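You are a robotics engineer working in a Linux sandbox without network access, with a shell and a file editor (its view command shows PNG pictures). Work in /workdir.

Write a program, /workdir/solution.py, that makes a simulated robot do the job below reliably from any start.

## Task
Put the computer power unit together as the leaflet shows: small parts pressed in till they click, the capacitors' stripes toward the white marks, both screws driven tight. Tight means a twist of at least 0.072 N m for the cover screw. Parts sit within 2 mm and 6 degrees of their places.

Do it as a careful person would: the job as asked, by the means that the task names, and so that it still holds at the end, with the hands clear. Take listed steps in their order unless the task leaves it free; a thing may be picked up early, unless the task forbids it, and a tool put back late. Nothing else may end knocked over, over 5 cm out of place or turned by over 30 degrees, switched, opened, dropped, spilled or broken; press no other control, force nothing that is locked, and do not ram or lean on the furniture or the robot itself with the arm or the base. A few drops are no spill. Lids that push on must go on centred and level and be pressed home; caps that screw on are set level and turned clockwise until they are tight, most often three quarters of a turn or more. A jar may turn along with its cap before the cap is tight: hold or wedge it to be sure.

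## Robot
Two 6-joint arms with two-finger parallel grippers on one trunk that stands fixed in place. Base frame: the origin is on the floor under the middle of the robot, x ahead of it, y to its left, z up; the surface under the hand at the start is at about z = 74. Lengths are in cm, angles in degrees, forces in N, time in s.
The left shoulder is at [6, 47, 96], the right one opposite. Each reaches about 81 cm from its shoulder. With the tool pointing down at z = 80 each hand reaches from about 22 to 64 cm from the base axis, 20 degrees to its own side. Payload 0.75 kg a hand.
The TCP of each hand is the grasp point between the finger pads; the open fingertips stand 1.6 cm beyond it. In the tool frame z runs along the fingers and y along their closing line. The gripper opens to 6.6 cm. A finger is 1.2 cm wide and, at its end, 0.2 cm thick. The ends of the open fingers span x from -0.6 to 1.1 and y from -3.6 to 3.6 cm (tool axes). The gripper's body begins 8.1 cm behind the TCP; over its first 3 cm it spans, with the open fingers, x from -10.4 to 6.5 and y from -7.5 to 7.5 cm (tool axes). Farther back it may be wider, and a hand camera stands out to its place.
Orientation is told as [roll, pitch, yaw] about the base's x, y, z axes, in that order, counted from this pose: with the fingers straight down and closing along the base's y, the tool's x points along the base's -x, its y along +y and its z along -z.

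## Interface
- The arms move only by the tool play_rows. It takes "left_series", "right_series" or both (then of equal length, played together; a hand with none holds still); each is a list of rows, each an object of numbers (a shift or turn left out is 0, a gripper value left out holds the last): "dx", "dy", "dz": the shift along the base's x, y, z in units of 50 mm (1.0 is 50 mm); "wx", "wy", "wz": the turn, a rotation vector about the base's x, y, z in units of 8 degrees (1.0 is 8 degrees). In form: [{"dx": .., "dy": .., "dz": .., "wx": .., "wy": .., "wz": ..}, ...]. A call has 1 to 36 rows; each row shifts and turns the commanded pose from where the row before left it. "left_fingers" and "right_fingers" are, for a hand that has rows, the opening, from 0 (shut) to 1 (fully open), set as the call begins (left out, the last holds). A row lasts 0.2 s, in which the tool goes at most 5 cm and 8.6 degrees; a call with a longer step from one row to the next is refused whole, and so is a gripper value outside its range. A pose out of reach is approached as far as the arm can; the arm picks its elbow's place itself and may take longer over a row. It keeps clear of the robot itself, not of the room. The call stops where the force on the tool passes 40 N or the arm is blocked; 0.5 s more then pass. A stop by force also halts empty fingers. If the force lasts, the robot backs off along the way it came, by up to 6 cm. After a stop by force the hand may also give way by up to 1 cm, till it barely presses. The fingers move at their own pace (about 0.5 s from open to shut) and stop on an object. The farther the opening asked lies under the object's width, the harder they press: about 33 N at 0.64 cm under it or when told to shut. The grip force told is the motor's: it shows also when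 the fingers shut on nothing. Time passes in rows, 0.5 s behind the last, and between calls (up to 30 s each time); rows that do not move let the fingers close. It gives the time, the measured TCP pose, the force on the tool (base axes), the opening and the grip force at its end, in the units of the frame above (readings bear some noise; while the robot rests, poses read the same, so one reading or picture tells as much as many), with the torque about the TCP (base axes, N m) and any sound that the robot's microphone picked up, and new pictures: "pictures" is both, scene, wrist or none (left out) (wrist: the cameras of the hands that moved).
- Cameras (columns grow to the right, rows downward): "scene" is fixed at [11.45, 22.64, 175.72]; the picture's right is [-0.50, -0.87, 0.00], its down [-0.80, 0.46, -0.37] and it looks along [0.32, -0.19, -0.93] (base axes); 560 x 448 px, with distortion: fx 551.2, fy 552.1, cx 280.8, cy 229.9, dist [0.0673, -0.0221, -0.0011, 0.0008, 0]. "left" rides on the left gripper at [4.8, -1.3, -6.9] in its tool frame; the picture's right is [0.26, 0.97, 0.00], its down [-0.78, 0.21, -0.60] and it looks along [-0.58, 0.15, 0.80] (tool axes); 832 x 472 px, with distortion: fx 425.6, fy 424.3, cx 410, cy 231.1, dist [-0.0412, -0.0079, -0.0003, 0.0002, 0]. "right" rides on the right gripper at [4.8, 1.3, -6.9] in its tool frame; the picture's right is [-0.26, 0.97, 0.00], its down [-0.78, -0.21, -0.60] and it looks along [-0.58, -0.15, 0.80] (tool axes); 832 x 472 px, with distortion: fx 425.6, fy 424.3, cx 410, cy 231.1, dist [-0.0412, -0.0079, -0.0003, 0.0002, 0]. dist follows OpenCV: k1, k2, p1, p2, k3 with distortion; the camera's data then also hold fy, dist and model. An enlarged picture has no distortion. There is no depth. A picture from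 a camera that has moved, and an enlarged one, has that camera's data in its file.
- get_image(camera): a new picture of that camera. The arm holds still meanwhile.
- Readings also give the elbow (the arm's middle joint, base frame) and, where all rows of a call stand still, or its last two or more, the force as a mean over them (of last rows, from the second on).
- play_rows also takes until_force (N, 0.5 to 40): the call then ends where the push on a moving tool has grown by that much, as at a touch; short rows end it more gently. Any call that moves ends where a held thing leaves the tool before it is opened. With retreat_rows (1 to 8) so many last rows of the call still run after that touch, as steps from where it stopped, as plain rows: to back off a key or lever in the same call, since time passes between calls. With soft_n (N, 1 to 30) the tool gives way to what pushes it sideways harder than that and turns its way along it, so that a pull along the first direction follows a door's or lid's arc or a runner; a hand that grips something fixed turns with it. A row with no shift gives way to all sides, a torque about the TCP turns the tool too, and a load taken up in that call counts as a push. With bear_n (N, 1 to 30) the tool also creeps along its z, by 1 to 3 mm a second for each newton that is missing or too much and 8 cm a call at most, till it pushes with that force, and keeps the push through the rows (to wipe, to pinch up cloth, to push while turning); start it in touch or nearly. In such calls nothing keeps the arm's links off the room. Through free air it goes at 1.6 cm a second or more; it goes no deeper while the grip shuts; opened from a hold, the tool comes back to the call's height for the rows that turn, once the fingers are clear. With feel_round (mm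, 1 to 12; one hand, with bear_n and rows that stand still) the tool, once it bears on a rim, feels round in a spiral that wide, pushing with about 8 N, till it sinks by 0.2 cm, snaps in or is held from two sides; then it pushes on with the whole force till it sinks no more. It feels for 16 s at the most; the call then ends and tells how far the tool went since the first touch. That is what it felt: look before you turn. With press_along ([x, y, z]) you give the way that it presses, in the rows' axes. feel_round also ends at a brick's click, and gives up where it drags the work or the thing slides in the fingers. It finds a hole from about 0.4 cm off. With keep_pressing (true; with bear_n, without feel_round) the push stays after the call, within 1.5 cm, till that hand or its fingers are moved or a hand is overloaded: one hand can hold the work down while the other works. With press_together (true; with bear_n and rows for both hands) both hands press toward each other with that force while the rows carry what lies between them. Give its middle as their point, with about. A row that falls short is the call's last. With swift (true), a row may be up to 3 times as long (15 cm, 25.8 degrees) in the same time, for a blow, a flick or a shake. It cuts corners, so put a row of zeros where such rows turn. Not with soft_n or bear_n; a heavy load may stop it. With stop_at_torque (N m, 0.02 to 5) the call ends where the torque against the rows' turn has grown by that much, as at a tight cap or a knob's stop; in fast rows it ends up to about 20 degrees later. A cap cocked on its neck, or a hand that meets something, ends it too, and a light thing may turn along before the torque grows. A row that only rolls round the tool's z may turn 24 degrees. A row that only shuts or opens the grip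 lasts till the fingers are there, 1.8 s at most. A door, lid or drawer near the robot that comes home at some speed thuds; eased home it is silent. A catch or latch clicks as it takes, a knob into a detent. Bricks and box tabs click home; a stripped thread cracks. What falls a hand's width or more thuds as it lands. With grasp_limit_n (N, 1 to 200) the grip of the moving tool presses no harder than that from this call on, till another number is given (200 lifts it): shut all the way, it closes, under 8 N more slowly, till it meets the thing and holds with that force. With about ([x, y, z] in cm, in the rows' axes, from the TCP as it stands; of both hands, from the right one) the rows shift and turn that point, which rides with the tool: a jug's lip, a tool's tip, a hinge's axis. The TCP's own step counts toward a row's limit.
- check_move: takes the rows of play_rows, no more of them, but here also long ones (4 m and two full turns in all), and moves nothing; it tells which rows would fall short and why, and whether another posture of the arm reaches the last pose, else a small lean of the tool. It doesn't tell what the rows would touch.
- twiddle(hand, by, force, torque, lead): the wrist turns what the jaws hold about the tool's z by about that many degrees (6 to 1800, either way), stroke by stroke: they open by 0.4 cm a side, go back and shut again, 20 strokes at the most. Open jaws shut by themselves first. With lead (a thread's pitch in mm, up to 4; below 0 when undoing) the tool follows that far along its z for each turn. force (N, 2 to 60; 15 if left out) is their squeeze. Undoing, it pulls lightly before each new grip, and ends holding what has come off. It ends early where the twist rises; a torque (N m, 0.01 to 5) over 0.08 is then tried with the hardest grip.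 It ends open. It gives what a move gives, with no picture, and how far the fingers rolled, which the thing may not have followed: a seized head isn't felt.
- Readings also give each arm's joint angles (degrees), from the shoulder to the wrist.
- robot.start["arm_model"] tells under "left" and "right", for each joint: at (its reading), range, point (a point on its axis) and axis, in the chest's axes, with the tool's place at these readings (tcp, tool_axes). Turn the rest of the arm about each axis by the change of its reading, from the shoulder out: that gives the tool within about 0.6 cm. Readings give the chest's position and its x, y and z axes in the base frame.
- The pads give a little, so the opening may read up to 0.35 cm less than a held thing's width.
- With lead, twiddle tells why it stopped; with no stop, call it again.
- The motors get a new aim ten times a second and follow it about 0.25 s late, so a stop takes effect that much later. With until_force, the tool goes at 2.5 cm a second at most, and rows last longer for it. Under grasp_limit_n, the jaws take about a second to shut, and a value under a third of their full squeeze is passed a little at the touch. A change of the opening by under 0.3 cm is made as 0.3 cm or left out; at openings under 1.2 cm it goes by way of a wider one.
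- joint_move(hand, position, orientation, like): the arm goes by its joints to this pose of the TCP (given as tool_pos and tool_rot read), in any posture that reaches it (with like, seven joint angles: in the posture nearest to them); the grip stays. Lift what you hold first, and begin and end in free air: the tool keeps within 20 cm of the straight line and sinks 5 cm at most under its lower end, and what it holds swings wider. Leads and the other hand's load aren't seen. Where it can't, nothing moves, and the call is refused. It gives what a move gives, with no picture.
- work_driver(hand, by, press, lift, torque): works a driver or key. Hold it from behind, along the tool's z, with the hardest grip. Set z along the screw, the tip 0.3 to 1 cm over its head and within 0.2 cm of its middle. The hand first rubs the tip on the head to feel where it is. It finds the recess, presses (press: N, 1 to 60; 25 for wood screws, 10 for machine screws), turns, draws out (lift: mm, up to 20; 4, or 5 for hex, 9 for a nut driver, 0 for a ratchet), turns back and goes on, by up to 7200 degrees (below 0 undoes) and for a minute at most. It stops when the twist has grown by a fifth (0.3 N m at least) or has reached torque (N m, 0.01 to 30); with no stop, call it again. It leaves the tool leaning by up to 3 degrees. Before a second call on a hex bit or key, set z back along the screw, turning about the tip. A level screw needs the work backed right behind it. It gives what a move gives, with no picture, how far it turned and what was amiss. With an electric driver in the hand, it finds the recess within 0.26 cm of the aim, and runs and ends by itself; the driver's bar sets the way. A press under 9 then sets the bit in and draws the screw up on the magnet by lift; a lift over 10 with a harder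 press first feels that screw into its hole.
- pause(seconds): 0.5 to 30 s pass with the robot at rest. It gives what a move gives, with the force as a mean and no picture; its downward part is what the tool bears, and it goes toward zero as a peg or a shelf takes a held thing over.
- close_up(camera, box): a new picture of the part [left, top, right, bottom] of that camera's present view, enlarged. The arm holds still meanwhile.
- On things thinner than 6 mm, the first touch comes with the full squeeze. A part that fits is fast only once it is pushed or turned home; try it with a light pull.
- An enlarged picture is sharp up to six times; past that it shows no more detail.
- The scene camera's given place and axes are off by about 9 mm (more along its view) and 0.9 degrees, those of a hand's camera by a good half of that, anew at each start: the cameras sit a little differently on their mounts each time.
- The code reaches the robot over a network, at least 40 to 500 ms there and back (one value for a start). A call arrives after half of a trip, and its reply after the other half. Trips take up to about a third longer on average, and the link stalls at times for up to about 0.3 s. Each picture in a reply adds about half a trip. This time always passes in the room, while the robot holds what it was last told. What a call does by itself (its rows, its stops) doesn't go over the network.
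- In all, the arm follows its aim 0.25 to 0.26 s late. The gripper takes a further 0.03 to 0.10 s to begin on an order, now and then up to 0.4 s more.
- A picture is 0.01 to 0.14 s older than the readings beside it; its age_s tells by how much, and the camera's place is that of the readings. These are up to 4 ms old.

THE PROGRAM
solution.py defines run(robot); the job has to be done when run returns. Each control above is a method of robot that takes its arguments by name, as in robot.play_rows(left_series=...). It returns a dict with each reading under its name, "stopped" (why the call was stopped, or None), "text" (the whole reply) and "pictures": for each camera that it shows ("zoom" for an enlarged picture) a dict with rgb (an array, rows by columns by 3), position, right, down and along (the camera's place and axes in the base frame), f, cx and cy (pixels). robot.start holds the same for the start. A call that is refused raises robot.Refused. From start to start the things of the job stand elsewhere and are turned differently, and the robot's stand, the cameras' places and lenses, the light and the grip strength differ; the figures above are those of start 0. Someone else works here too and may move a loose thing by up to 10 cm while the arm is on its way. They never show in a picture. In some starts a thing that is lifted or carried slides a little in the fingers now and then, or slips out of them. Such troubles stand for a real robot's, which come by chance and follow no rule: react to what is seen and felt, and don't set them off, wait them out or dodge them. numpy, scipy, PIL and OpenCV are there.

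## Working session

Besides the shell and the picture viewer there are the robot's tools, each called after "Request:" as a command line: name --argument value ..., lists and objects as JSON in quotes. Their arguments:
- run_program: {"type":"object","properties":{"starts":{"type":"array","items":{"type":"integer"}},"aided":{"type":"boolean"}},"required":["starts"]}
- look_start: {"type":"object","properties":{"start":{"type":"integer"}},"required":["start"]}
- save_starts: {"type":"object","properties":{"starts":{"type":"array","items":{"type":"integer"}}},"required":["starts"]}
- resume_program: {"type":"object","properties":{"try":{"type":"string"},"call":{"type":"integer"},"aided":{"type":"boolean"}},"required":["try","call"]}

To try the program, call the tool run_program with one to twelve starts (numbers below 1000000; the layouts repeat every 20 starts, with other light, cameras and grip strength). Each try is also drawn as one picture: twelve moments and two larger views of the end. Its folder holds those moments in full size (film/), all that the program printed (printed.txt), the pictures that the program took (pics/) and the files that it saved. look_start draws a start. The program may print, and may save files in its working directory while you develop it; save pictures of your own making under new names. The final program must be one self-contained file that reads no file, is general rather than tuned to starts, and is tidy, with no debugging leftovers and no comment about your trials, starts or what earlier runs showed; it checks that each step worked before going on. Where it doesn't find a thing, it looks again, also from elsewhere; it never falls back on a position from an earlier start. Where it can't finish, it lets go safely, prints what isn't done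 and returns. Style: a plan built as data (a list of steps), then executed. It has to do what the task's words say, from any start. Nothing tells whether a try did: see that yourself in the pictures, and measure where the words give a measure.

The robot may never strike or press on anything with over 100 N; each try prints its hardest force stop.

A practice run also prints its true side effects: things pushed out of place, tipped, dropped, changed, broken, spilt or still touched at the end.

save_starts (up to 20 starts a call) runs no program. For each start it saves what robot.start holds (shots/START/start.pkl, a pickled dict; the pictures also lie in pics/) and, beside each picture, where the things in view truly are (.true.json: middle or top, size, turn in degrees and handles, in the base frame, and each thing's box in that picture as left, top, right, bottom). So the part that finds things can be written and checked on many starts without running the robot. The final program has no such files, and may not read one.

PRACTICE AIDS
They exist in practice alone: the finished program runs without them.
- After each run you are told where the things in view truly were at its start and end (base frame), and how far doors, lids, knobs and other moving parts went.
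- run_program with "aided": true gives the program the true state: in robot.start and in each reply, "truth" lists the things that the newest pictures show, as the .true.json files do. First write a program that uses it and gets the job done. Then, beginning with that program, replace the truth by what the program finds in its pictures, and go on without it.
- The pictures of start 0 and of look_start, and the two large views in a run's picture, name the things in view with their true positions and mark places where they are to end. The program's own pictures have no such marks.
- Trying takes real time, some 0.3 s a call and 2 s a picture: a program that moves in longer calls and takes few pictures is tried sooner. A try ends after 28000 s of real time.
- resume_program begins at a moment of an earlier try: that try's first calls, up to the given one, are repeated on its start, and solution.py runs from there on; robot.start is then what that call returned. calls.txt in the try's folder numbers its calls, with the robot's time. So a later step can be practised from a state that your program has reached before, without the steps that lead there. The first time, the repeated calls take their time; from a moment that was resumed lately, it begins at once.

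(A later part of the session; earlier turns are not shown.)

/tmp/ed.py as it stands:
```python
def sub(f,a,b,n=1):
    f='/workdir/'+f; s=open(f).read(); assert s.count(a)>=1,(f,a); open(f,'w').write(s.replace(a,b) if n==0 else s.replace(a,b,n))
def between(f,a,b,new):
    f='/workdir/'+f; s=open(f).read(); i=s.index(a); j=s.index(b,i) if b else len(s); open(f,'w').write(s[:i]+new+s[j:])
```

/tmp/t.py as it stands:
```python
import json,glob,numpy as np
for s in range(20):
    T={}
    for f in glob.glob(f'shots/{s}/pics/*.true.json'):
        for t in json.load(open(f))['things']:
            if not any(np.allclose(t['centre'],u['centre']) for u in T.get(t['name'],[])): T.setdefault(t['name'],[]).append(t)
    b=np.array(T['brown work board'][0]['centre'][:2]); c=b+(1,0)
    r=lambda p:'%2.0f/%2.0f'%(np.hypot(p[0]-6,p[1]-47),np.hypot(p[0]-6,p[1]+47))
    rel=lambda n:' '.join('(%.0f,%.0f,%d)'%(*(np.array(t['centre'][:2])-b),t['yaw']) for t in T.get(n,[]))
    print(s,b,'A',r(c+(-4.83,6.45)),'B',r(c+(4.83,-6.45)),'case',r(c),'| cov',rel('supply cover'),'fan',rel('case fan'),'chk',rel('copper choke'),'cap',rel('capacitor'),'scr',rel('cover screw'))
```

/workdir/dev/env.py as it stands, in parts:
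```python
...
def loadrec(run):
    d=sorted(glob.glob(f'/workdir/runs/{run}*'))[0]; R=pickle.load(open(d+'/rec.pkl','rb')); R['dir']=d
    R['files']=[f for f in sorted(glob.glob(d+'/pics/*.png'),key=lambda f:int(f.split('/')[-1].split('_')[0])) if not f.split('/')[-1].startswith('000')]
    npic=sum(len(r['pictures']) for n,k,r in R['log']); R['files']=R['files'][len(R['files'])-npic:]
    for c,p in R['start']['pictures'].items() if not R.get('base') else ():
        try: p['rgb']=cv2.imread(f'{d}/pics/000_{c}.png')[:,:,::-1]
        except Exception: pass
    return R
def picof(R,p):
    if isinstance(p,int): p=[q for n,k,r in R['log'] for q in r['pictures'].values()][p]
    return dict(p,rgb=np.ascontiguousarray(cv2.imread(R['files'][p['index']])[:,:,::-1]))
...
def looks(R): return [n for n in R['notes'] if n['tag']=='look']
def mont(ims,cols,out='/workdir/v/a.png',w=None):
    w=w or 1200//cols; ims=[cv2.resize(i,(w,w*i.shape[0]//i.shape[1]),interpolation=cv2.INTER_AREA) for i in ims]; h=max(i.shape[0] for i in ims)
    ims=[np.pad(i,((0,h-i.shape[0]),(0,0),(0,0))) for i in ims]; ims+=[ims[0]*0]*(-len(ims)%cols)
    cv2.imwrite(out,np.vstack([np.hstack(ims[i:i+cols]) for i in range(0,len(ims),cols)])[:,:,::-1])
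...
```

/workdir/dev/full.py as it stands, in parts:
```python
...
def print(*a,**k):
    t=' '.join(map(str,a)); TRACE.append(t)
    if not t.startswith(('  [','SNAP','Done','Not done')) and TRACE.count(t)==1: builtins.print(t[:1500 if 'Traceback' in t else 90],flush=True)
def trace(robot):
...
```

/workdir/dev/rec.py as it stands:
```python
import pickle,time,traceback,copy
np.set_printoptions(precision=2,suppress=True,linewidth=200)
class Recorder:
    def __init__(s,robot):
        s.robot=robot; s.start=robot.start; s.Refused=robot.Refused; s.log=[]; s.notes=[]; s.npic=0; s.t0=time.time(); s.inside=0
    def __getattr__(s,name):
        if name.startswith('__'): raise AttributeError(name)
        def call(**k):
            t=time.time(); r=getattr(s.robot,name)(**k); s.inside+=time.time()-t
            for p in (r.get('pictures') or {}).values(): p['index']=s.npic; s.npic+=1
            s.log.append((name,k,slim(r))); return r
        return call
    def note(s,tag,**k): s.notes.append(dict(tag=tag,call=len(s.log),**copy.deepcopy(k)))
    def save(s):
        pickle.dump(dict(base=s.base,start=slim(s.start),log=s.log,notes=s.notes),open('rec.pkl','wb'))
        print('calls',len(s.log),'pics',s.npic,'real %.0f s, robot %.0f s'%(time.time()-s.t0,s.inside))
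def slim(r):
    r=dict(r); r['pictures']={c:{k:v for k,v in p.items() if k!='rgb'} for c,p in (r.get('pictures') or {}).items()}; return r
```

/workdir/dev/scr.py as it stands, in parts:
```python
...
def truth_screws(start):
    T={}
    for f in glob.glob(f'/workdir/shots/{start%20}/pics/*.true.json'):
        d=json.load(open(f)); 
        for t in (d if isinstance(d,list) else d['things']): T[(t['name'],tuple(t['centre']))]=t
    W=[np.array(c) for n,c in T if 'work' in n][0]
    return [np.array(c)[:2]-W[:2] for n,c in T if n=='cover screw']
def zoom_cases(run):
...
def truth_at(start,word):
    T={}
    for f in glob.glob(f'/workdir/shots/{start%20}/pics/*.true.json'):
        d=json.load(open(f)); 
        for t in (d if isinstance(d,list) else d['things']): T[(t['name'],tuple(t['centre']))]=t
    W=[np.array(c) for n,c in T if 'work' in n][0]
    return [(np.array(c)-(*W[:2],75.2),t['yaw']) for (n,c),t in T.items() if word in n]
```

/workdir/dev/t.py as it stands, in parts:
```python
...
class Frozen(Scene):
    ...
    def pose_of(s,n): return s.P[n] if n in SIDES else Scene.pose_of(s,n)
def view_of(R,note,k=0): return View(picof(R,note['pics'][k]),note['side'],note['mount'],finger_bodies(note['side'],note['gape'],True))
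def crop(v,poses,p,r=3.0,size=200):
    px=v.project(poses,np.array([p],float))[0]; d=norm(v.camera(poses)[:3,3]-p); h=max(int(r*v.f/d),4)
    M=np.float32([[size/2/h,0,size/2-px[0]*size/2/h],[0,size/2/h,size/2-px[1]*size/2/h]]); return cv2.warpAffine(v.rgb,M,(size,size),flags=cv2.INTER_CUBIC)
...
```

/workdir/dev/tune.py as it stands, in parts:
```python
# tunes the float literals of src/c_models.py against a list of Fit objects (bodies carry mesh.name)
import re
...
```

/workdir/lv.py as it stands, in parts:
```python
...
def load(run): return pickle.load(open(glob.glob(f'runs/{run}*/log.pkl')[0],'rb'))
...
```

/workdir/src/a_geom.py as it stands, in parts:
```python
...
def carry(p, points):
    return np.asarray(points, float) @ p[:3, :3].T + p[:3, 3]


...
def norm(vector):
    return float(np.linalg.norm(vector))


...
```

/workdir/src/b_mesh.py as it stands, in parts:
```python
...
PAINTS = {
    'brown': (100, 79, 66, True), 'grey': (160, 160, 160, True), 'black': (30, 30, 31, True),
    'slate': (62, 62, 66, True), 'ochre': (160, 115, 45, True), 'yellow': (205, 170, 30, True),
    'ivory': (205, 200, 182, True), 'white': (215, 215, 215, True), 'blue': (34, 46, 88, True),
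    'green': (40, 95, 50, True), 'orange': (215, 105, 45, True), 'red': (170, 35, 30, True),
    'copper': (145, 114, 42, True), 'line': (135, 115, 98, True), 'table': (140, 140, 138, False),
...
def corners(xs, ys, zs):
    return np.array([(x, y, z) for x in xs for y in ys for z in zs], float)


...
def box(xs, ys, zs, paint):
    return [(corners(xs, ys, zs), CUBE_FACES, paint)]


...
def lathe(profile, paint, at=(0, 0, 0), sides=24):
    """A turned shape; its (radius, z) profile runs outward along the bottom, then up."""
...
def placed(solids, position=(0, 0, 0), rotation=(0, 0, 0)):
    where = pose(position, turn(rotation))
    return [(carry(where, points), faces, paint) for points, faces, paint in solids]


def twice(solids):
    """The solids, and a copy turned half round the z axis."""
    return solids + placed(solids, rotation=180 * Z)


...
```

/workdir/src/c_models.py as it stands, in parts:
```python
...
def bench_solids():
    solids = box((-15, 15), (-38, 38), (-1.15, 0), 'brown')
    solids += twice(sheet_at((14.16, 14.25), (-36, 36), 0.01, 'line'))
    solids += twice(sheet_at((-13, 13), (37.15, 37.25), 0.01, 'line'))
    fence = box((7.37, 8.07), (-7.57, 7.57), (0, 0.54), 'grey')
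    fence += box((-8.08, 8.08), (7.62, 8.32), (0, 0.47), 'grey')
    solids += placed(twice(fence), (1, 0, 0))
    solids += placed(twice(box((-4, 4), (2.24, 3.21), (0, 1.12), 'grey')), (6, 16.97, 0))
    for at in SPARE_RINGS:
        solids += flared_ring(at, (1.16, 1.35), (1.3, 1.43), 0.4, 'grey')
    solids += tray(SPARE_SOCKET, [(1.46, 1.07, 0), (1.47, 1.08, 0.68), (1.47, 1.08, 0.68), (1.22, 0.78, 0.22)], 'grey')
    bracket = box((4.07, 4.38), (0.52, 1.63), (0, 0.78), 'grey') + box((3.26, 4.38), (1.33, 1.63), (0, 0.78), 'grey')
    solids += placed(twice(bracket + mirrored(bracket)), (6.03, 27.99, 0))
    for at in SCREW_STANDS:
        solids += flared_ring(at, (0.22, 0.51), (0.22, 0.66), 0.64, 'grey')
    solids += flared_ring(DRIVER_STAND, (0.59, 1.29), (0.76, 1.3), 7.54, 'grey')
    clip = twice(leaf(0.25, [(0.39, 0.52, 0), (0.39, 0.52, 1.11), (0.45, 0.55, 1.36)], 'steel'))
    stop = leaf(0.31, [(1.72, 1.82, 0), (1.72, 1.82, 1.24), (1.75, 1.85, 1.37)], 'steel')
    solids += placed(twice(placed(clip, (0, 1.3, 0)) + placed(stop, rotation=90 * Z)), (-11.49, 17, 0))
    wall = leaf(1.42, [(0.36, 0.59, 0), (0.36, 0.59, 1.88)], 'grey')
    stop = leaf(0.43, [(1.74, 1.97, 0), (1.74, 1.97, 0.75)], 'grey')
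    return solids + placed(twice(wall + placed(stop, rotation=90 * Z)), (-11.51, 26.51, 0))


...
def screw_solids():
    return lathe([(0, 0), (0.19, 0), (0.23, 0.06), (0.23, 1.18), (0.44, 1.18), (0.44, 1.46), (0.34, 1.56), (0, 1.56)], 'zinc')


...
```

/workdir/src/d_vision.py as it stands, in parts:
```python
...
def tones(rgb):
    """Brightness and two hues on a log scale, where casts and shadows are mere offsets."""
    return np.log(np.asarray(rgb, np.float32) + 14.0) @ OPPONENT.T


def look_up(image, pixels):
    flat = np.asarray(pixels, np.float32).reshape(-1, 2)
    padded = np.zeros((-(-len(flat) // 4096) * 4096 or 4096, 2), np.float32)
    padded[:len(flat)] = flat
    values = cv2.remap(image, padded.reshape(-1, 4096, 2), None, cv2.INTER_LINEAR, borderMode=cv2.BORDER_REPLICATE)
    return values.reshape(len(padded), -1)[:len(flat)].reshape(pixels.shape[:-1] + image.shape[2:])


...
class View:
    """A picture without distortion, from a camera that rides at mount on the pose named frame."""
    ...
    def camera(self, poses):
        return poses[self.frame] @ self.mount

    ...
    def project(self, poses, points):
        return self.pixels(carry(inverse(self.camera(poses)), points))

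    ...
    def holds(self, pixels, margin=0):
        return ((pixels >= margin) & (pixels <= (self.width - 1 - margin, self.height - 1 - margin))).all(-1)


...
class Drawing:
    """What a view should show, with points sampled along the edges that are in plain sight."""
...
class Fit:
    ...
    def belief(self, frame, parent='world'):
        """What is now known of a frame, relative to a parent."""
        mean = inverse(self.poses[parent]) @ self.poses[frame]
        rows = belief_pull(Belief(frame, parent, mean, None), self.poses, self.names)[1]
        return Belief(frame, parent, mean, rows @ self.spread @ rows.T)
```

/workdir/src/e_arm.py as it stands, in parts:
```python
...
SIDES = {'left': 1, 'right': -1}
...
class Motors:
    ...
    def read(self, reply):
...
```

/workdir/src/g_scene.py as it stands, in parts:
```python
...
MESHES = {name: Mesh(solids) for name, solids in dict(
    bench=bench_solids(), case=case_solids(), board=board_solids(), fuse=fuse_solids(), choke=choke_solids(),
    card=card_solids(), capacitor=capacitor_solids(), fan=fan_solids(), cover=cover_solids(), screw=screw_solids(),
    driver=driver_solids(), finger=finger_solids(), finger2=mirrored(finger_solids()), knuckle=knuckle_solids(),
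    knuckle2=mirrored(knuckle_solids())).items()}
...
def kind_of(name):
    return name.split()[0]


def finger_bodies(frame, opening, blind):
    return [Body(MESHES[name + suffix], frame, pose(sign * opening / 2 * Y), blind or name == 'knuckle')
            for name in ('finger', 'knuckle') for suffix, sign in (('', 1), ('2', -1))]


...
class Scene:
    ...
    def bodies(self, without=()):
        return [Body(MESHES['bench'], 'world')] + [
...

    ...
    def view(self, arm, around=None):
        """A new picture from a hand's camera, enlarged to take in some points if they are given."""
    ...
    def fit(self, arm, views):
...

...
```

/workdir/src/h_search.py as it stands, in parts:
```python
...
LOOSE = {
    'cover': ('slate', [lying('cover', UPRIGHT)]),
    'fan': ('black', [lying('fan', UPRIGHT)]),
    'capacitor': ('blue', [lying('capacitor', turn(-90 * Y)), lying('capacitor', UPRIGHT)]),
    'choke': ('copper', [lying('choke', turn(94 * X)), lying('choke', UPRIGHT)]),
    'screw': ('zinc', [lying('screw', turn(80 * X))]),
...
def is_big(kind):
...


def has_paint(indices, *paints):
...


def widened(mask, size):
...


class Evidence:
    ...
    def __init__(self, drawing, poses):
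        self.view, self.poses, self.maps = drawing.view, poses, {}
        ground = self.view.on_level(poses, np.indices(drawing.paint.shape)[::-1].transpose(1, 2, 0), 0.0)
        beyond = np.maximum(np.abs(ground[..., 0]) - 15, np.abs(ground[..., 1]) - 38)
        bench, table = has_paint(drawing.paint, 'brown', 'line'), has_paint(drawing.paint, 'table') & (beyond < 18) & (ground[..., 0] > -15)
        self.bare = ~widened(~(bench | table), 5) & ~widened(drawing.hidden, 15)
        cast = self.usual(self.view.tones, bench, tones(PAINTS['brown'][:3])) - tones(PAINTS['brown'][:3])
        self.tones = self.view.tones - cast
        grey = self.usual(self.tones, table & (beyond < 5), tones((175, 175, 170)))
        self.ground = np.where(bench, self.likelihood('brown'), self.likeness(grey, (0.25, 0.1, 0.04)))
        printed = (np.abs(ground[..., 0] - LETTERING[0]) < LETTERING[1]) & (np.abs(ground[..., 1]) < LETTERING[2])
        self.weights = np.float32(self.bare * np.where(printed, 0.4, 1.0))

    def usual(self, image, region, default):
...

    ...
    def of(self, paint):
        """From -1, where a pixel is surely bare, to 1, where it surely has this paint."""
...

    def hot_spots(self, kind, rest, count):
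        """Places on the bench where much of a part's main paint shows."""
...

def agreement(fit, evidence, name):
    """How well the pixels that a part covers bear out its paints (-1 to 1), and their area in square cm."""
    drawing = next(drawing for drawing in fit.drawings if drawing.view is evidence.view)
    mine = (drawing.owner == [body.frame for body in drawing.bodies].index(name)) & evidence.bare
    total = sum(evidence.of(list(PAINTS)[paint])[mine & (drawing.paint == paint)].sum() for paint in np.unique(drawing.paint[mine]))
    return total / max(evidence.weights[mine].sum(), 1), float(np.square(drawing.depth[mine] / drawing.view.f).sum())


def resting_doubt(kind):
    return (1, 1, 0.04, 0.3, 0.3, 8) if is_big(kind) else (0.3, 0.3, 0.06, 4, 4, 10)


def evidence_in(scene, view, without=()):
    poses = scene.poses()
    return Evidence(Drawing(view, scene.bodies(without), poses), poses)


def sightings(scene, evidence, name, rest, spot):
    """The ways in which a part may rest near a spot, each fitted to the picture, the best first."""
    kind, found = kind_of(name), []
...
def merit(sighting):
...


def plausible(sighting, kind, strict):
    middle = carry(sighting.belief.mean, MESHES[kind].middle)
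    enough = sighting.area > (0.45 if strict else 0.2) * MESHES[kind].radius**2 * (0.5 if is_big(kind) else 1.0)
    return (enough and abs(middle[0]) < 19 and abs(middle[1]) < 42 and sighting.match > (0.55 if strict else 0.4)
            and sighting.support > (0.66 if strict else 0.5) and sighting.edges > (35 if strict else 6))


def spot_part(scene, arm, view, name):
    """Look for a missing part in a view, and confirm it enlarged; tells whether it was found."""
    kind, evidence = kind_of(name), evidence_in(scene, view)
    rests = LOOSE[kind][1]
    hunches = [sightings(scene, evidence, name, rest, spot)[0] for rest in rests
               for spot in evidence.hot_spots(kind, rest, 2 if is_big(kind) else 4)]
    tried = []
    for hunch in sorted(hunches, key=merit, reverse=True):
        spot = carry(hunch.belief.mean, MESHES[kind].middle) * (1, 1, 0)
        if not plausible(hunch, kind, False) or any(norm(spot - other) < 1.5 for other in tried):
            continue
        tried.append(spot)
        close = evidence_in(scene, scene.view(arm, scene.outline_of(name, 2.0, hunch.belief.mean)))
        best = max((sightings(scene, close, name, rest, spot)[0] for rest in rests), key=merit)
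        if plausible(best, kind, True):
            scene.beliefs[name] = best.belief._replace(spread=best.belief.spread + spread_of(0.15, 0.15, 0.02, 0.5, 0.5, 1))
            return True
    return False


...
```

View /workdir/v/a.png

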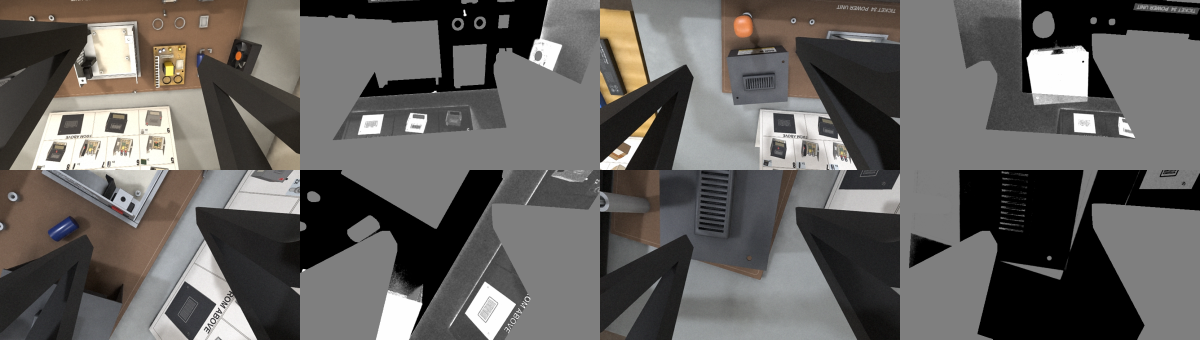

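```bash
cd /workdir && export OMP_NUM_THREADS=1 OPENBLAS_NUM_THREADS=1 && cat > /tmp/a.py <<'E'
exec(open('/workdir/dev/t.py').read())
import collections
D=collections.defaultdict(list); casts=[]
for run in ('036_start0','036_start16','037_start0','037_start2','037_start5','037_start9','037_start14','037_start15','037_start4','037_start1'):
    R=loadrec(run)
    import re
    foc={int(m[2]):m[1] for m in re.finditer(r'reg \S+ ([a-z]+(?: \d)?) [\d.]+/\d+ .* pic (\d+)',open(R['dir']+'/trace.txt').read())}
    for n in looks(R):
        f=foc.get(n['pics'][-1])
        if f and f in n['parents']:
            p=n['parents'][f]; D[kind_of(f),'hand' if p in SIDES else 'world' if p=='world' else 'seat'].append(n['support'][f][0])
    for side in SIDES:
        n=[n for n in looks(R) if n['side']==side][0]; v=view_of(R,n); d=Drawing(v,Frozen(n).bodies(),n['poses'])
        m=has_paint(d.paint,'brown')&~d.hidden; t=v.tones[m]; t=t[t[:,1]>np.percentile(t[:,1],40)]
        casts.append(np.median(t,0)-tones(PAINTS['brown'][:3]))
for k in sorted(D): print(k,len(D[k]),np.sort(D[k])[:8],'med %.2f'%np.median(D[k]))
print(np.min(casts,0),np.max(casts,0),tones(PAINTS['brown'][:3]),tones(PAINTS['slate'][:3]))
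E
python3 /tmp/a.py
```

```text
Traceback (most recent call last):
  File "/tmp/a.py", line 7, in <module>
    foc={int(m[2]):m[1] for m in re.finditer(r'reg \S+ ([a-z]+(?: \d)?) [\d.]+/\d+ .* pic (\d+)',open(R['dir']+'/trace.txt').read())}
                                                                                                 ~~~~^^^^^^^^^^^^^^^^^^^^^^^
FileNotFoundError: [Errno 2] No such file or directory: '/workdir/runs/036_start0/trace.txt'
```

```bash
cd /workdir && export OMP_NUM_THREADS=1 OPENBLAS_NUM_THREADS=1 && sed -i "s/'036_start0','036_start16',//" /tmp/a.py && python3 /tmp/a.py
```

```text
('board', 'hand') 34 [0.69 0.69 0.69 0.7  0.71 0.72 0.72 0.72] med 0.73
('board', 'seat') 4 [0.75 0.77 0.77 0.77] med 0.77
('board', 'world') 8 [0.72 0.72 0.73 0.73 0.73 0.75 0.75 0.76] med 0.73
('capacitor', 'hand') 44 [0.55 0.58 0.7  0.72 0.73 0.74 0.75 0.76] med 0.82
('capacitor', 'seat') 6 [0.78 0.79 0.8  0.81 0.82 0.83] med 0.81
('capacitor', 'world') 72 [0.03 0.6  0.6  0.64 0.65 0.65 0.69 0.74] med 0.85
('card', 'hand') 12 [0.64 0.66 0.66 0.68 0.69 0.69 0.72 0.73] med 0.70
('card', 'seat') 3 [0.58 0.72 0.79] med 0.72
('card', 'world') 6 [0.65 0.66 0.7  0.73 0.74 0.76] med 0.71
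('choke', 'hand') 20 [0.7  0.72 0.72 0.74 0.74 0.74 0.74 0.76] med 0.78
('choke', 'seat') 3 [0.63 0.76 0.76] med 0.76
('choke', 'world') 19 [0.   0.7  0.71 0.73 0.75 0.75 0.75 0.75] med 0.76
('cover', 'hand') 15 [0.73 0.75 0.76 0.76 0.77 0.78 0.79 0.8 ] med 0.80
('cover', 'seat') 3 [0.81 0.83 0.83] med 0.83
('cover', 'world') 6 [0.76 0.76 0.82 0.84 0.84 0.87] med 0.83
('fan', 'hand') 21 [0.51 0.56 0.65 0.69 0.78 0.78 0.79 0.79] med 0.86
('fan', 'seat') 6 [0.63 0.64 0.66 0.68 0.68 0.71] med 0.67
('fan', 'world') 22 [0.65 0.66 0.79 0.79 0.8  0.8  0.82 0.82] med 0.85
('fuse', 'hand') 26 [0.58 0.59 0.6  0.6  0.61 0.62 0.64 0.64] med 0.71
('fuse', 'seat') 4 [0.63 0.82 0.85 0.85] med 0.83
('fuse', 'world') 8 [0.8  0.82 0.83 0.84 0.85 0.86 0.87 0.87] med 0.85
('screw', 'hand') 57 [0.63 0.64 0.66 0.68 0.68 0.69 0.69 0.7 ] med 0.85
('screw', 'seat') 3 [0.68 0.71 0.86] med 0.71
('screw', 'world') 55 [0.43 0.44 0.49 0.5  0.53 0.55 0.56 0.56] med 0.73
[-0.03 -0.09 -0.07] [0.41 0.18 0.01] [4.1  0.35 0.03] [ 3.91 -0.05  0.03]
```

```bash
cd /workdir && export OMP_NUM_THREADS=1 OPENBLAS_NUM_THREADS=1 && cat dev/ed.py && python3 - <<'E'
exec(open('/workdir/dev/ed.py').read())
sub('src/h_search.py',"""        bench, table = has_paint(drawing.paint, 'brown', 'line'), has_paint(drawing.paint, 'table') & (beyond < 18) & (ground[..., 0] > -15)
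        self.bare = ~widened(~(bench | table), 5) & ~widened(drawing.hidden, 15)
        cast = self.usual(self.view.tones, bench, tones(PAINTS['brown'][:3])) - tones(PAINTS['brown'][:3])
        self.tones = self.view.tones - cast
        grey = self.usual(self.tones, table & (beyond < 5), tones((175, 175, 170)))
""","""        bench, brown = has_paint(drawing.paint, 'brown', 'line'), tones(PAINTS['brown'][:3])
        table = has_paint(drawing.paint, 'table') & (beyond < 18) & (ground[..., 0] > -15)
        self.bare = ~widened(~(bench | table), 5) & ~widened(drawing.hidden, 15)
        reddish = np.abs(self.view.tones[..., 1] - 0.43) < 0.24
        self.tones = self.view.tones + brown - self.usual(self.view.tones, bench & reddish, brown + 0.2 * X)
        grey = self.usual(self.tones, table & (beyond < 5) & (self.tones[..., 0] > brown[0]), tones((175, 175, 170)))
""")
between('src/h_search.py',"def agreement(","def resting_doubt",'''def agreement(fit, evidence, name):
    """How well a part's paints show inside its outline and stop there (up to 1), and its area in square cm."""
    def mean(values, region):
        return values[region].sum() / max(evidence.weights[region].sum(), 1)

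    drawing = next(drawing for drawing in fit.drawings if drawing.view is evidence.view)
    mine = drawing.owner == [body.frame for body in drawing.bodies].index(name)
    shown = sum(evidence.of(list(PAINTS)[paint]) * (drawing.paint == paint) for paint in np.unique(drawing.paint[mine]))
    if not mine.any():
        return 0.0, 0.0
    inside, outside = (cv2.distanceTransform(np.uint8(mask), cv2.DIST_L2, 3) * drawing.depth[mine].mean() / drawing.view.f
                       for mask in (mine, ~mine))
    spill = mean(evidence.of(LOOSE[kind_of(name)][0]), (outside > 0.15) & (outside < 0.6))
    area = np.square(drawing.depth[mine & evidence.bare] / drawing.view.f).sum()
    global LASTF; LASTF=(mean(shown, mine),mean(shown, inside > 0.07),spill)
    return mean(shown, inside > 0.07) - max(spill + 0.2, 0), float(area)


''')
sub('src/c_models.py',"lathe([(0, 0), (0.19, 0), (0.23, 0.06), (0.23, 1.18), (0.44, 1.18), (0.44, 1.46), (0.34, 1.56), (0, 1.56)], 'zinc')",
"""lathe([(0, -0.06), (0.08, -0.06), (0.24, 0.08), (0.24, 1.18), (0.44, 1.18), (0.44, 1.46), (0.34, 1.56), (0, 1.56)],
                 'zinc')""")
sub('src/c_models.py',"""    return solids + placed(twice(wall + placed(stop, rotation=90 * Z)), (-11.51, 26.51, 0))""",
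"""    floor = box((-0.4, 0.4), (-1.75, 1.75), (0, 0.28), 'label')
    return solids + placed(twice(wall + placed(stop, rotation=90 * Z)) + floor, (-11.51, 26.51, 0))""")
E
grep -n "def leaf" -A10 src/*.py; cat > /tmp/a.py <<'E'
exec(open('/workdir/dev/scr.py').read())
import sys
rows=[]
_ag=agreement
def agreement(fit,ev,name):
    global LASTF
    LASTF=(0,0,0); r=_ag(fit,ev,name); FE[r]=LASTF; return r
FE={}
for run in sys.argv[2:]:
    seen=[]
    for run,n,v,spot,d in zoom_cases(run):
        if sum(norm(spot-s)<0.5 for s in seen)>=2: continue
        seen.append(spot)
        S=Frozen(n)
        for k in list(S.beliefs):
            if k.startswith('screw') and S.beliefs[k].parent=='world': del S.beliefs[k]
        ev=evidence_in(S,v); hs=[h for h in ev.hot_spots('screw',LOOSE['screw'][1][0],3) if norm(h-spot)<3]
        for h in hs:
            b=sightings(S,ev,'screw 9',LOOSE['screw'][1][0],h)[0]
            mid=carry(b.belief.mean,MESHES['screw'].middle)
            rows.append(dict(run=run,d=min(norm(mid[:2]-t) for t in truth_screws(int(run.split('start')[1]))),f=FE[b.match,b.area],spot=mid,b=tuple(b[:4]),place=b.belief.mean,im=crop(v,n['poses'],mid,1.5,100),call=n['call'],dist=norm(v.camera(n['poses'])[:3,3]-mid)))
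pickle.dump(rows,open(sys.argv[1],'wb'))
E
(python3 /tmp/a.py /tmp/r1.pkl 037_start1 037_start0 037_start2 037_start4 036_start0 2>&1 | tail -3 &  python3 /tmp/a.py /tmp/r2.pkl 037_start5 037_start9 037_start14 037_start15 036_start16 2>&1 | tail -3; wait); cat > /tmp/b.py <<'E'
exec(open('/workdir/dev/t.py').read())
rows=pickle.load(open('/tmp/r1.pkl','rb'))+pickle.load(open('/tmp/r2.pkl','rb'))
rows=[r for r in rows if (r['f'][0]>0.35 and r['b'][2]>0.5) or r['d']<0.6]
rows.sort(key=lambda r:(r['d']>0.6,-r['b'][0]))
ims=[]
for r in rows:
    im=np.ascontiguousarray(r['im']); c=(255,255,0) if r['d']<0.6 else (255,80,80)
    cv2.putText(im,'%.2f s%.2f'%(r['b'][0],r['b'][2]),(1,10),0,0.4,c,1)
    cv2.putText(im,'%.1f %.2f %.1f'%r['f'],(1,22),0,0.36,c,1)
    cv2.putText(im,'%s e%d a%.1f'%(r['run'][9:],r['b'][3],r['b'][1]),(1,96),0,0.4,(0,255,255),1); ims.append(im)
print(len(ims)); mont(ims[:60],12,w=115)
E
rm -f v/a.png; python3 /tmp/b.py
```

```text
def sub(f,a,b,n=1):
    f='/workdir/'+f; s=open(f).read(); assert s.count(a)>=1,(f,a); open(f,'w').write(s.replace(a,b) if n==0 else s.replace(a,b,n))
def between(f,a,b,new):
    f='/workdir/'+f; s=open(f).read(); i=s.index(a); j=s.index(b,i) if b else len(s); open(f,'w').write(s[:i]+new+s[j:])
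src/c_models.py:35:def leaf(half_width, levels, paint):
src/c_models.py-36-    """A bent strip; levels give its inner x, outer x and height."""
src/c_models.py-37-    return [solid for low, high in zip(levels, levels[1:]) for solid in
src/c_models.py-38-            hull([(x, y, level[2]) for level in (low, high) for x in level[:2] for y in (-half_width, half_width)], paint)]
src/c_models.py-39-
src/c_models.py-40-
src/c_models.py-41-def mirrored(solids):
src/c_models.py-42-    return [(points * (1, -1, 1), faces[:, ::-1], paint) for points, faces, paint in solids]
src/c_models.py-43-
src/c_models.py-44-
src/c_models.py-45-def bench_solids():
46
```

View /workdir/v/a.png

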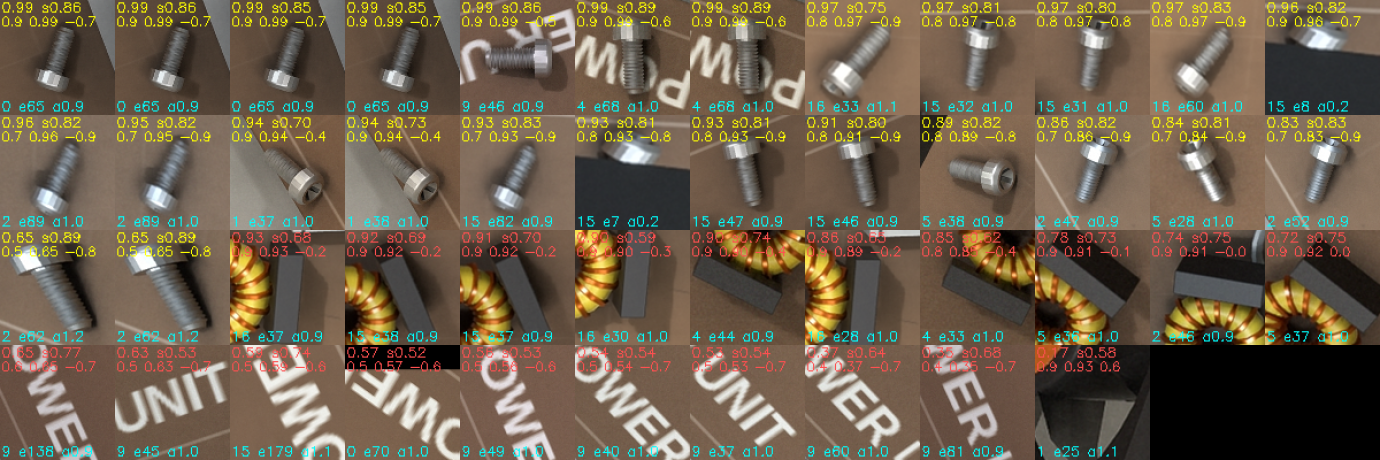

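```bash
cd /workdir && export OMP_NUM_THREADS=1 OPENBLAS_NUM_THREADS=1 && cat > /tmp/a.py <<'E'
exec(open('/workdir/dev/scr.py').read())
import sys
_ag=agreement
def agreement(fit,ev,name):
    global LASTF
    LASTF=(0,0,0); r=_ag(fit,ev,name); FE[r]=LASTF; return r
FE={}
import re
for run in sys.argv[1:]:
    R=loadrec(run); L=looks(R); out=[]
    for m in list(re.finditer(r'\[(\d+) t\d+\] spotted (fan|cover|choke|capacitor)( \d)? \((\S+) (\S+) ',open(R['dir']+'/trace.txt').read()))[:7]:
        call=int(m[1]); n=[n for n in L if n['call']<=call][-1]; S=Frozen(n); kind=m[2]; name=kind+(m[3] or '')
        S.beliefs.pop(name,None)
        z=View(picof(R,R['log'][call-1][2]['pictures']['zoom']),n['side'],n['mount'],finger_bodies(n['side'],n['gape'],True))
        s=''
        for v in (view_of(R,n),z):
            ev=evidence_in(S,v); best=None
            for rest in LOOSE[kind][1]:
                for h in ev.hot_spots(kind,rest,3):
                    if norm(h[:2]-(float(m[4]),float(m[5])))<5:
                        b=sightings(S,ev,name,rest,h)[0]
                        if best is None or merit(b)>merit(best): best=b
            s+=' | %.2f %.2f s%.2f a%.2f e%d'%(*FE[best.match,best.area][1:],best.support,best.area/MESHES[kind].radius**2,best.edges) if best else ' | none'
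        print(kind[:3],run[9:],s)
E
(python3 /tmp/a.py 037_start1 037_start0 037_start2 037_start4 > /tmp/o1 2>&1 &  python3 /tmp/a.py 037_start5 037_start9 037_start14 037_start15 > /tmp/o2 2>&1; wait); sort /tmp/o1 /tmp/o2
```

```text
cap 0  | 0.87 -0.96 s0.91 a0.42 e63 | 0.93 -0.94 s0.91 a0.70 e282
cap 0  | 0.93 -0.99 s0.83 a1.62 e68 | 0.89 -0.99 s0.88 a1.65 e178
cap 1  | 0.93 -0.97 s0.66 a0.28 e16 | 0.90 -0.96 s0.77 a1.14 e67
cap 1  | 0.94 -0.87 s0.90 a1.66 e168 | 0.94 -0.93 s0.92 a1.66 e475
cap 14  | 0.87 -0.86 s0.89 a1.91 e67 | 0.90 -0.89 s0.87 a1.88 e163
cap 14  | 0.87 -0.86 s0.89 a1.91 e67 | 0.91 -0.95 s0.90 a1.80 e246
cap 15  | 0.81 -0.87 s0.92 a1.75 e97 | 0.88 -0.90 s0.92 a1.75 e343
cap 15  | 0.90 -0.89 s0.84 a1.53 e33 | 0.95 -0.97 s0.90 a1.62 e93
cap 15  | 0.93 -1.00 s0.79 a1.78 e73 | 0.94 -1.00 s0.89 a1.77 e143
cap 2  | 0.81 -0.85 s0.85 a1.81 e35 | 0.84 -0.83 s0.89 a1.82 e78
cap 2  | 0.90 -0.88 s0.90 a1.74 e104 | 0.94 -0.92 s0.91 a1.73 e177
cap 4  | 0.71 -0.75 s0.80 a1.82 e26 | 0.76 -0.76 s0.87 a1.83 e110
cap 4  | 0.86 -0.97 s0.76 a1.72 e49 | 0.86 -0.99 s0.90 a1.73 e135
cap 5  | 0.89 -0.91 s0.90 a1.08 e44 | 0.96 -0.98 s0.91 a1.44 e82
cap 5  | 0.94 -0.96 s0.90 a1.69 e183 | 0.95 -0.97 s0.90 a1.69 e315
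cap 9  | 0.82 -0.93 s0.74 a1.25 e37 | 0.99 -0.99 s0.90 a1.62 e75
cap 9  | 0.91 -0.88 s0.90 a1.64 e75 | 0.94 -0.97 s0.91 a1.63 e133
cho 0  | 0.86 -0.98 s0.87 a1.65 e57 | 0.74 -0.99 s0.87 a1.66 e197
cho 1  | 0.90 -0.99 s0.78 a1.54 e47 | 0.79 -0.99 s0.85 a1.54 e136
cho 14  | 0.85 -0.95 s0.86 a1.62 e30 | 0.76 -0.98 s0.90 a1.64 e128
cho 15  | 0.83 -0.91 s0.68 a1.16 e35 | 0.81 -0.94 s0.79 a1.30 e133
cho 2  | 0.81 -0.95 s0.83 a1.48 e33 | 0.77 -0.96 s0.84 a1.52 e125
cho 4  | 0.87 -0.94 s0.83 a1.58 e27 | 0.81 -0.98 s0.86 a1.58 e125
cho 5  | 0.69 -0.91 s0.80 a1.63 e33 | 0.70 -0.99 s0.85 a1.61 e126
cho 9  | 0.81 -0.85 s0.84 a1.55 e32 | 0.78 -0.97 s0.89 a1.55 e115
cho 9  | 0.91 -0.84 s0.71 a1.46 e52 | 0.81 -0.88 s0.81 a1.46 e151
cov 0  | 0.88 -0.68 s0.83 a1.76 e300 | 0.91 -0.68 s0.87 a1.76 e705
cov 14  | 0.89 -0.64 s0.86 a1.49 e261 | 0.91 -0.61 s0.85 a1.50 e525
cov 15  | 0.96 -0.85 s0.84 a1.74 e287 | 0.98 -0.87 s0.86 a1.75 e717
cov 2  | 0.86 -0.57 s0.81 a1.78 e312 | 0.89 -0.55 s0.87 a1.79 e735
cov 4  | 0.89 -0.71 s0.79 a1.76 e326 | 0.91 -0.75 s0.83 a1.76 e735
cov 5  | 0.73 -0.63 s0.84 a1.77 e276 | 0.71 -0.65 s0.87 a1.77 e737
cov 5  | none | none
cov 9  | 0.82 -0.54 s0.84 a1.78 e238 | 0.80 -0.61 s0.87 a1.79 e648
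fan 0  | 0.90 -0.66 s0.83 a0.51 e38 | 0.93 -0.80 s0.80 a0.77 e154
fan 1  | 0.90 -0.94 s0.92 a0.77 e42 | 0.84 -0.90 s0.82 a1.32 e221
fan 14  | 0.60 -0.94 s0.91 a0.35 e14 | 0.71 -0.91 s0.75 a0.80 e70
fan 14  | none | none
fan 14  | none | none
fan 15  | 0.88 -0.75 s0.90 a1.80 e59 | 0.92 -0.80 s0.91 a1.81 e212
fan 2  | 0.93 -0.68 s0.90 a1.47 e53 | 0.94 -0.77 s0.90 a1.46 e155
fan 4  | 0.76 -0.86 s0.83 a0.70 e32 | 0.88 -0.82 s0.85 a0.96 e96
fan 5  | 0.89 -0.97 s0.90 a1.17 e32 | 0.95 -0.98 s0.92 a1.39 e114
fan 9  | 0.84 -0.90 s0.92 a1.39 e40 | 0.88 -0.89 s0.91 a1.61 e141
```

```bash
cd /workdir && grep -n -B3 -A6 "FORGET cover" runs/037_start5/trace.txt | cut -c1-130 | grep -v travel; grep -n "FORGET\|spotted" runs/037_start14/trace.txt | cut -c1-100 | head -30; grep -n -B2 -A5 "FORGET cap" runs/037_start15/trace.txt | cut -c1-130| grep -v travel;  python3 - <<'E'
exec(open('/workdir/dev/scr.py').read())
print(truth_at(14,'fan'),truth_at(14,'cover screw'),truth_at(5,'supply cover'))
E
```

```text
404-  [735 t1189] PLAN cover right lean 30>30 w4.2 final True to (0.97 -0.03 0.70|1 0 180) cpu 0
406-  [739 t1194] look rwz reg 0.23/290 cover 0.10/1581 (4.32 -23.19 0.04|0 -0 12) pic 220
407:  [739 t1194] FORGET cover
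408-Setback: the cover is not where it was.
410-  [743 t1199] look rw reg 0.41/256 pic 221
412-  [746 t1202] look rw reg 0.61/361 pic 222
1:  [13 t18] spotted fan (0.77 -22.28 -0.03|-0 -0 -111)
2:  [14 t18] spotted capacitor 1 (-10.77 4.74 1.11|-104 -42 -100)
3:  [15 t18] spotted capacitor 2 (-11.18 -0.27 1.10|-105 -47 -94)
4:  [16 t18] spotted choke (-0.25 28.38 0.75|84 -49 -47)
11:  [27 t52] spotted screw 1 (10.84 -1.14 0.23|46 80 98)
14:  [42 t82] spotted cover (5.20 -27.79 0.01|-0 -0 160)
54:  [108 t220] FORGET fan
93:  [183 t410] spotted fan (-16.25 -5.72 -0.03|0 0 90)
96:  [186 t420] FORGET fan
158:  [298 t694] spotted fan (-16.25 -6.02 -0.03|0 0 90)
161:  [301 t703] FORGET fan
223:  [412 t974] spotted fan (-16.25 -6.03 -0.03|0 0 90)
226:  [415 t984] FORGET fan
288:  [528 t1257] spotted fan (-16.24 -5.73 -0.03|0 0 90)
291:  [531 t1266] FORGET fan
353:  [639 t1534] spotted fan (-16.25 -6.24 -0.03|0 0 90)
356:  [642 t1544] FORGET fan
418:  [754 t1812] spotted fan (-16.25 -6.22 -0.03|0 0 90)
421:  [757 t1822] FORGET fan
483:  [868 t2092] spotted fan (-16.25 -6.20 -0.03|0 0 90)
486:  [871 t2101] FORGET fan
516:  [920 t2212] spotted fan (2.54 37.95 -0.02|-0 0 -19)
578:  [1021 t2475] spotted screw 2 (-11.45 -7.73 0.23|13 109 129)
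267-  [494 t889] look lwz reg 0.81/812 capacitor 2 0.03/240 (-1.23 27.26 1.10|-82 -60 -81) pic 164
268:  [494 t889] FORGET capacitor 2
269-Setback: the capacitor 2 is not where it was.
271-  [497 t894] look lw reg 0.85/478 pic 165
272-  [498 t894] spotted capacitor 2 (-2.42 33.03 1.12|-27 -88 -27)
[(array([ 2.5, 37.9,  4. ]), -110.0)] [(array([11.5, -0.7,  0.3]), -98.0), (array([-11.2,  -7. ,   0.3]), -158.0)] [(array([  5.2, -23.2,   4.6]), -78.0)]
```

```bash
cd /workdir && export OMP_NUM_THREADS=1 OPENBLAS_NUM_THREADS=1 && python3 - <<'E'
exec(open('/workdir/dev/ed.py').read())
sub('src/h_search.py',"""    global LASTF; LASTF=(mean(shown, mine),mean(shown, inside > 0.07),spill)
    return mean(shown, inside > 0.07) - max(spill + 0.2, 0), float(area)""","""    return mean(shown, inside > 0.07) - max(spill + 0.45, 0), float(area)""")
sub('src/h_search.py',"""    shown = sum(evidence.of(list(PAINTS)[paint]) * (drawing.paint == paint) for paint in np.unique(drawing.paint[mine]))
    if not mine.any():
        return 0.0, 0.0
""","""    if not mine.any():
        return 0.0, 0.0
    shown = sum(evidence.of(list(PAINTS)[paint]) * (drawing.paint == paint) for paint in np.unique(drawing.paint[mine]))
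""")
between('src/h_search.py',"def plausible(","def spot_part",'''def plausible(sighting, kind, strict):
    """Whether a sighting is worth a closer look or, if strict, can be believed. Print on the bench is much like a screw."""
    middle = carry(sighting.belief.mean, MESHES[kind].middle)
    area, match, support, edges = (0.45, 0.75 if kind == 'screw' else 0.58, 0.66, 24) if strict else (0.2, 0.4, 0.5, 6)
    return (sighting.area > area * MESHES[kind].radius**2 * (0.5 if is_big(kind) else 1.0) and sighting.match > match
            and sighting.support > support and sighting.edges > edges and abs(middle[0]) < 17 and abs(middle[1]) < 42)


''')
E
cat > /tmp/a.py <<'E'
exec(open('/workdir/dev/scr.py').read())
import sys
W={'cover':'supply cover','fan':'case fan','screw':'cover screw','capacitor':'capacitor','choke':'choke'}
for run in sys.argv[1:]:
    R=loadrec(run); st=int(run.split('start')[1]); end=[n['call'] for n in R['notes'] if n['tag']=='snap'][0]
    res={k:'' for k in W}
    for n in looks(R):
        if n['call']>end: break
        v=view_of(R,n); P=n['poses']
        for kind in ('cover','fan','screw'):
            S=Frozen(n); T=[t for t,y in truth_at(st,W[kind])]
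            for k in list(S.beliefs):
                if kind_of(k)==kind or (kind_of(k) in W and min(norm(t[:2]-S.pose_of(k)[:2,3]) for t,y in truth_at(st,W[kind_of(k)]))>3.5): del S.beliefs[k]
            ev=evidence_in(S,v); rest=LOOSE[kind][1][0]
            H=sorted([sightings(S,ev,kind,rest,s)[0] for s in ev.hot_spots(kind,rest,2 if is_big(kind) else 4)],key=merit,reverse=True)
            H=[h for h in H if plausible(h,kind,False)]; s=''
            D=[[norm(carry(h.belief.mean,MESHES[kind].middle)[:2]-t[:2]) for t in T] for h in H]
            for j,t in enumerate(T):
                px=v.project(P,t[None])[0]
                vis=v.holds(px,5) and ev.bare[int(px[1]),int(px[0])]
                got=[h for h,d in zip(H,D) if d[j]<1]
                s+=('AB'[j] if plausible(got[0],kind,True) else 'ab'[j]) if got else '?' if vis else ''
            s+=''.join('X' if plausible(h,kind,True) else 'x' for h,d in zip(H,D) if min(d)>=1)
            res[kind]+=(s or '.')+' '
    print(st,'cover',res['cover'],'| fan',res['fan'],'| screw',res['screw'],flush=True)
E
(python3 /tmp/a.py 037_start1 037_start0 037_start2 037_start4 036_start0 > /tmp/o1 2>&1 &  python3 /tmp/a.py 037_start5 037_start9 037_start14 037_start15 036_start16 > /tmp/o2 2>&1; wait); cat /tmp/o1 /tmp/o2
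```

```text
1 cover . . . . . A . . A ?  | fan A A A . . . . . . .  | screw ?? . . ab Ab . Xx ? . . 
0 cover . . . . . A . a A A  | fan A . A . . . . . . .  | screw . xx . . xxxx ? aXxx a . b 
2 cover . . . . . A . A A A  | fan A . A . . . . . . .  | screw . bx xx b b ?? AbXx . . A 
4 cover . . . . . A A ? A A  | fan A A X . . . . . . .  | screw . x . . b ? Abx AXx a a 
0 cover . . . . . A a a A A  | fan A A A . . . . . . .  | screw . x . . xxx ? axxx a . bx 
5 cover x . . . . A . ? a A  | fan A A A . . . . . . .  | screw ? . . a Axx ? Abx xX . . 
9 cover . . . . . A . . A A  | fan A A A . . . . . . .  | screw . x xxxx . xxxx ? ?xxxx ? A a 
14 cover . . . . . A . . A A  | fan Ax A A . . . . . . .  | screw ? . . A abx . aBx a . b 
15 cover . . . . . A ? A A A  | fan A A A . . . . . . .  | screw ? . . . . ? Bxxx bXXx . bx 
16 cover . . . . . A . . A A  | fan A a A A . . . . . .  | screw . . . . bxx ?? abxx . . Ab 
```

```bash
cd /workdir && export OMP_NUM_THREADS=1 OPENBLAS_NUM_THREADS=1 && cat > /tmp/c.py <<'E'
exec(open('/workdir/dev/scr.py').read())
import sys
def spots(self,k,wt,sig):
    ground = corners(np.arange(-16, 16, 0.1), np.arange(-39, 39, 0.1), [0.3]).reshape(320, -1, 3)
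    pixels = self.view.project(self.poses, ground)
    e=self.of('zinc')
    if not wt: e=e/np.maximum(self.weights,0.1)
    seen = np.maximum(look_up(np.float32(e), pixels), -0.2) * self.view.holds(pixels)
    if k>1: seen=cv2.morphologyEx(seen,cv2.MORPH_OPEN,cv2.getStructuringElement(cv2.MORPH_ELLIPSE,(k,k)))
    heat = cv2.GaussianBlur(seen, (0, 0), sig); out=[]
    for _ in range(10):
        _, peak, _, (column, row) = cv2.minMaxLoc(heat); out.append((ground[row,column,:2],peak)); cv2.circle(heat, (column, row), 11, -1, -1)
    return out
V=[(1,1,3),(5,0,3),(5,1,3),(5,0,2),(7,0,3)]
for run in sys.argv[1:]:
    R=loadrec(run); st=int(run.split('start')[1]); end=[n['call'] for n in R['notes'] if n['tag']=='snap'][0]
    T=[t for t,y in truth_at(st,'cover screw')]; res=['']*len(V)
    for n in looks(R):
        if n['call']>end: break
        v=view_of(R,n); P=n['poses']; S=Frozen(n)
        for k in ('screw 1','screw 2'): S.beliefs.pop(k,None)
        ev=evidence_in(S,v)
        for t in T:
            px=v.project(P,t[None])[0]
            if v.holds(px,5) and ev.bare[int(px[1]),int(px[0])]:
                for i,a in enumerate(V):
                    r=[(j,p) for j,(s,p) in enumerate(spots(ev,*a)) if norm(s-t[:2])<0.8 and p>0.1]
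                    res[i]+=str(r[0][0]) if r else '-'
    print('%2d'%st,' '.join('%-9s'%r for r in res),flush=True)
E
(python3 /tmp/c.py 037_start1 037_start0 037_start2 037_start4 036_start0 > /tmp/o1 2>&1 &  python3 /tmp/c.py 037_start5 037_start9 037_start14 037_start15 036_start16 > /tmp/o2 2>&1; wait); cat /tmp/o1 /tmp/o2
```

```text
 1 --1001-   --1001-   --1001-   541001-   --100--  
 0 -000      -000      -000      -000      -000     
 2 100--100  000--300  000--100  000--200  000--200 
 4 0-01000   0-20000   1-01000   0-20000   0-20000  
 0 -000      -000      -000      -000      -100     
 5 -00-01    --0-01    --0-01    -40-10    --0-01   
 9 -0800     -0000     -0000     -0000     -0000    
14 -0100100  -0101000  -0101000  -0101000  -----101 
15 9-00      --20      --00      5-10      --10     
16 0--1010   0--3210   0--1010   0--2110   1--3110  
```

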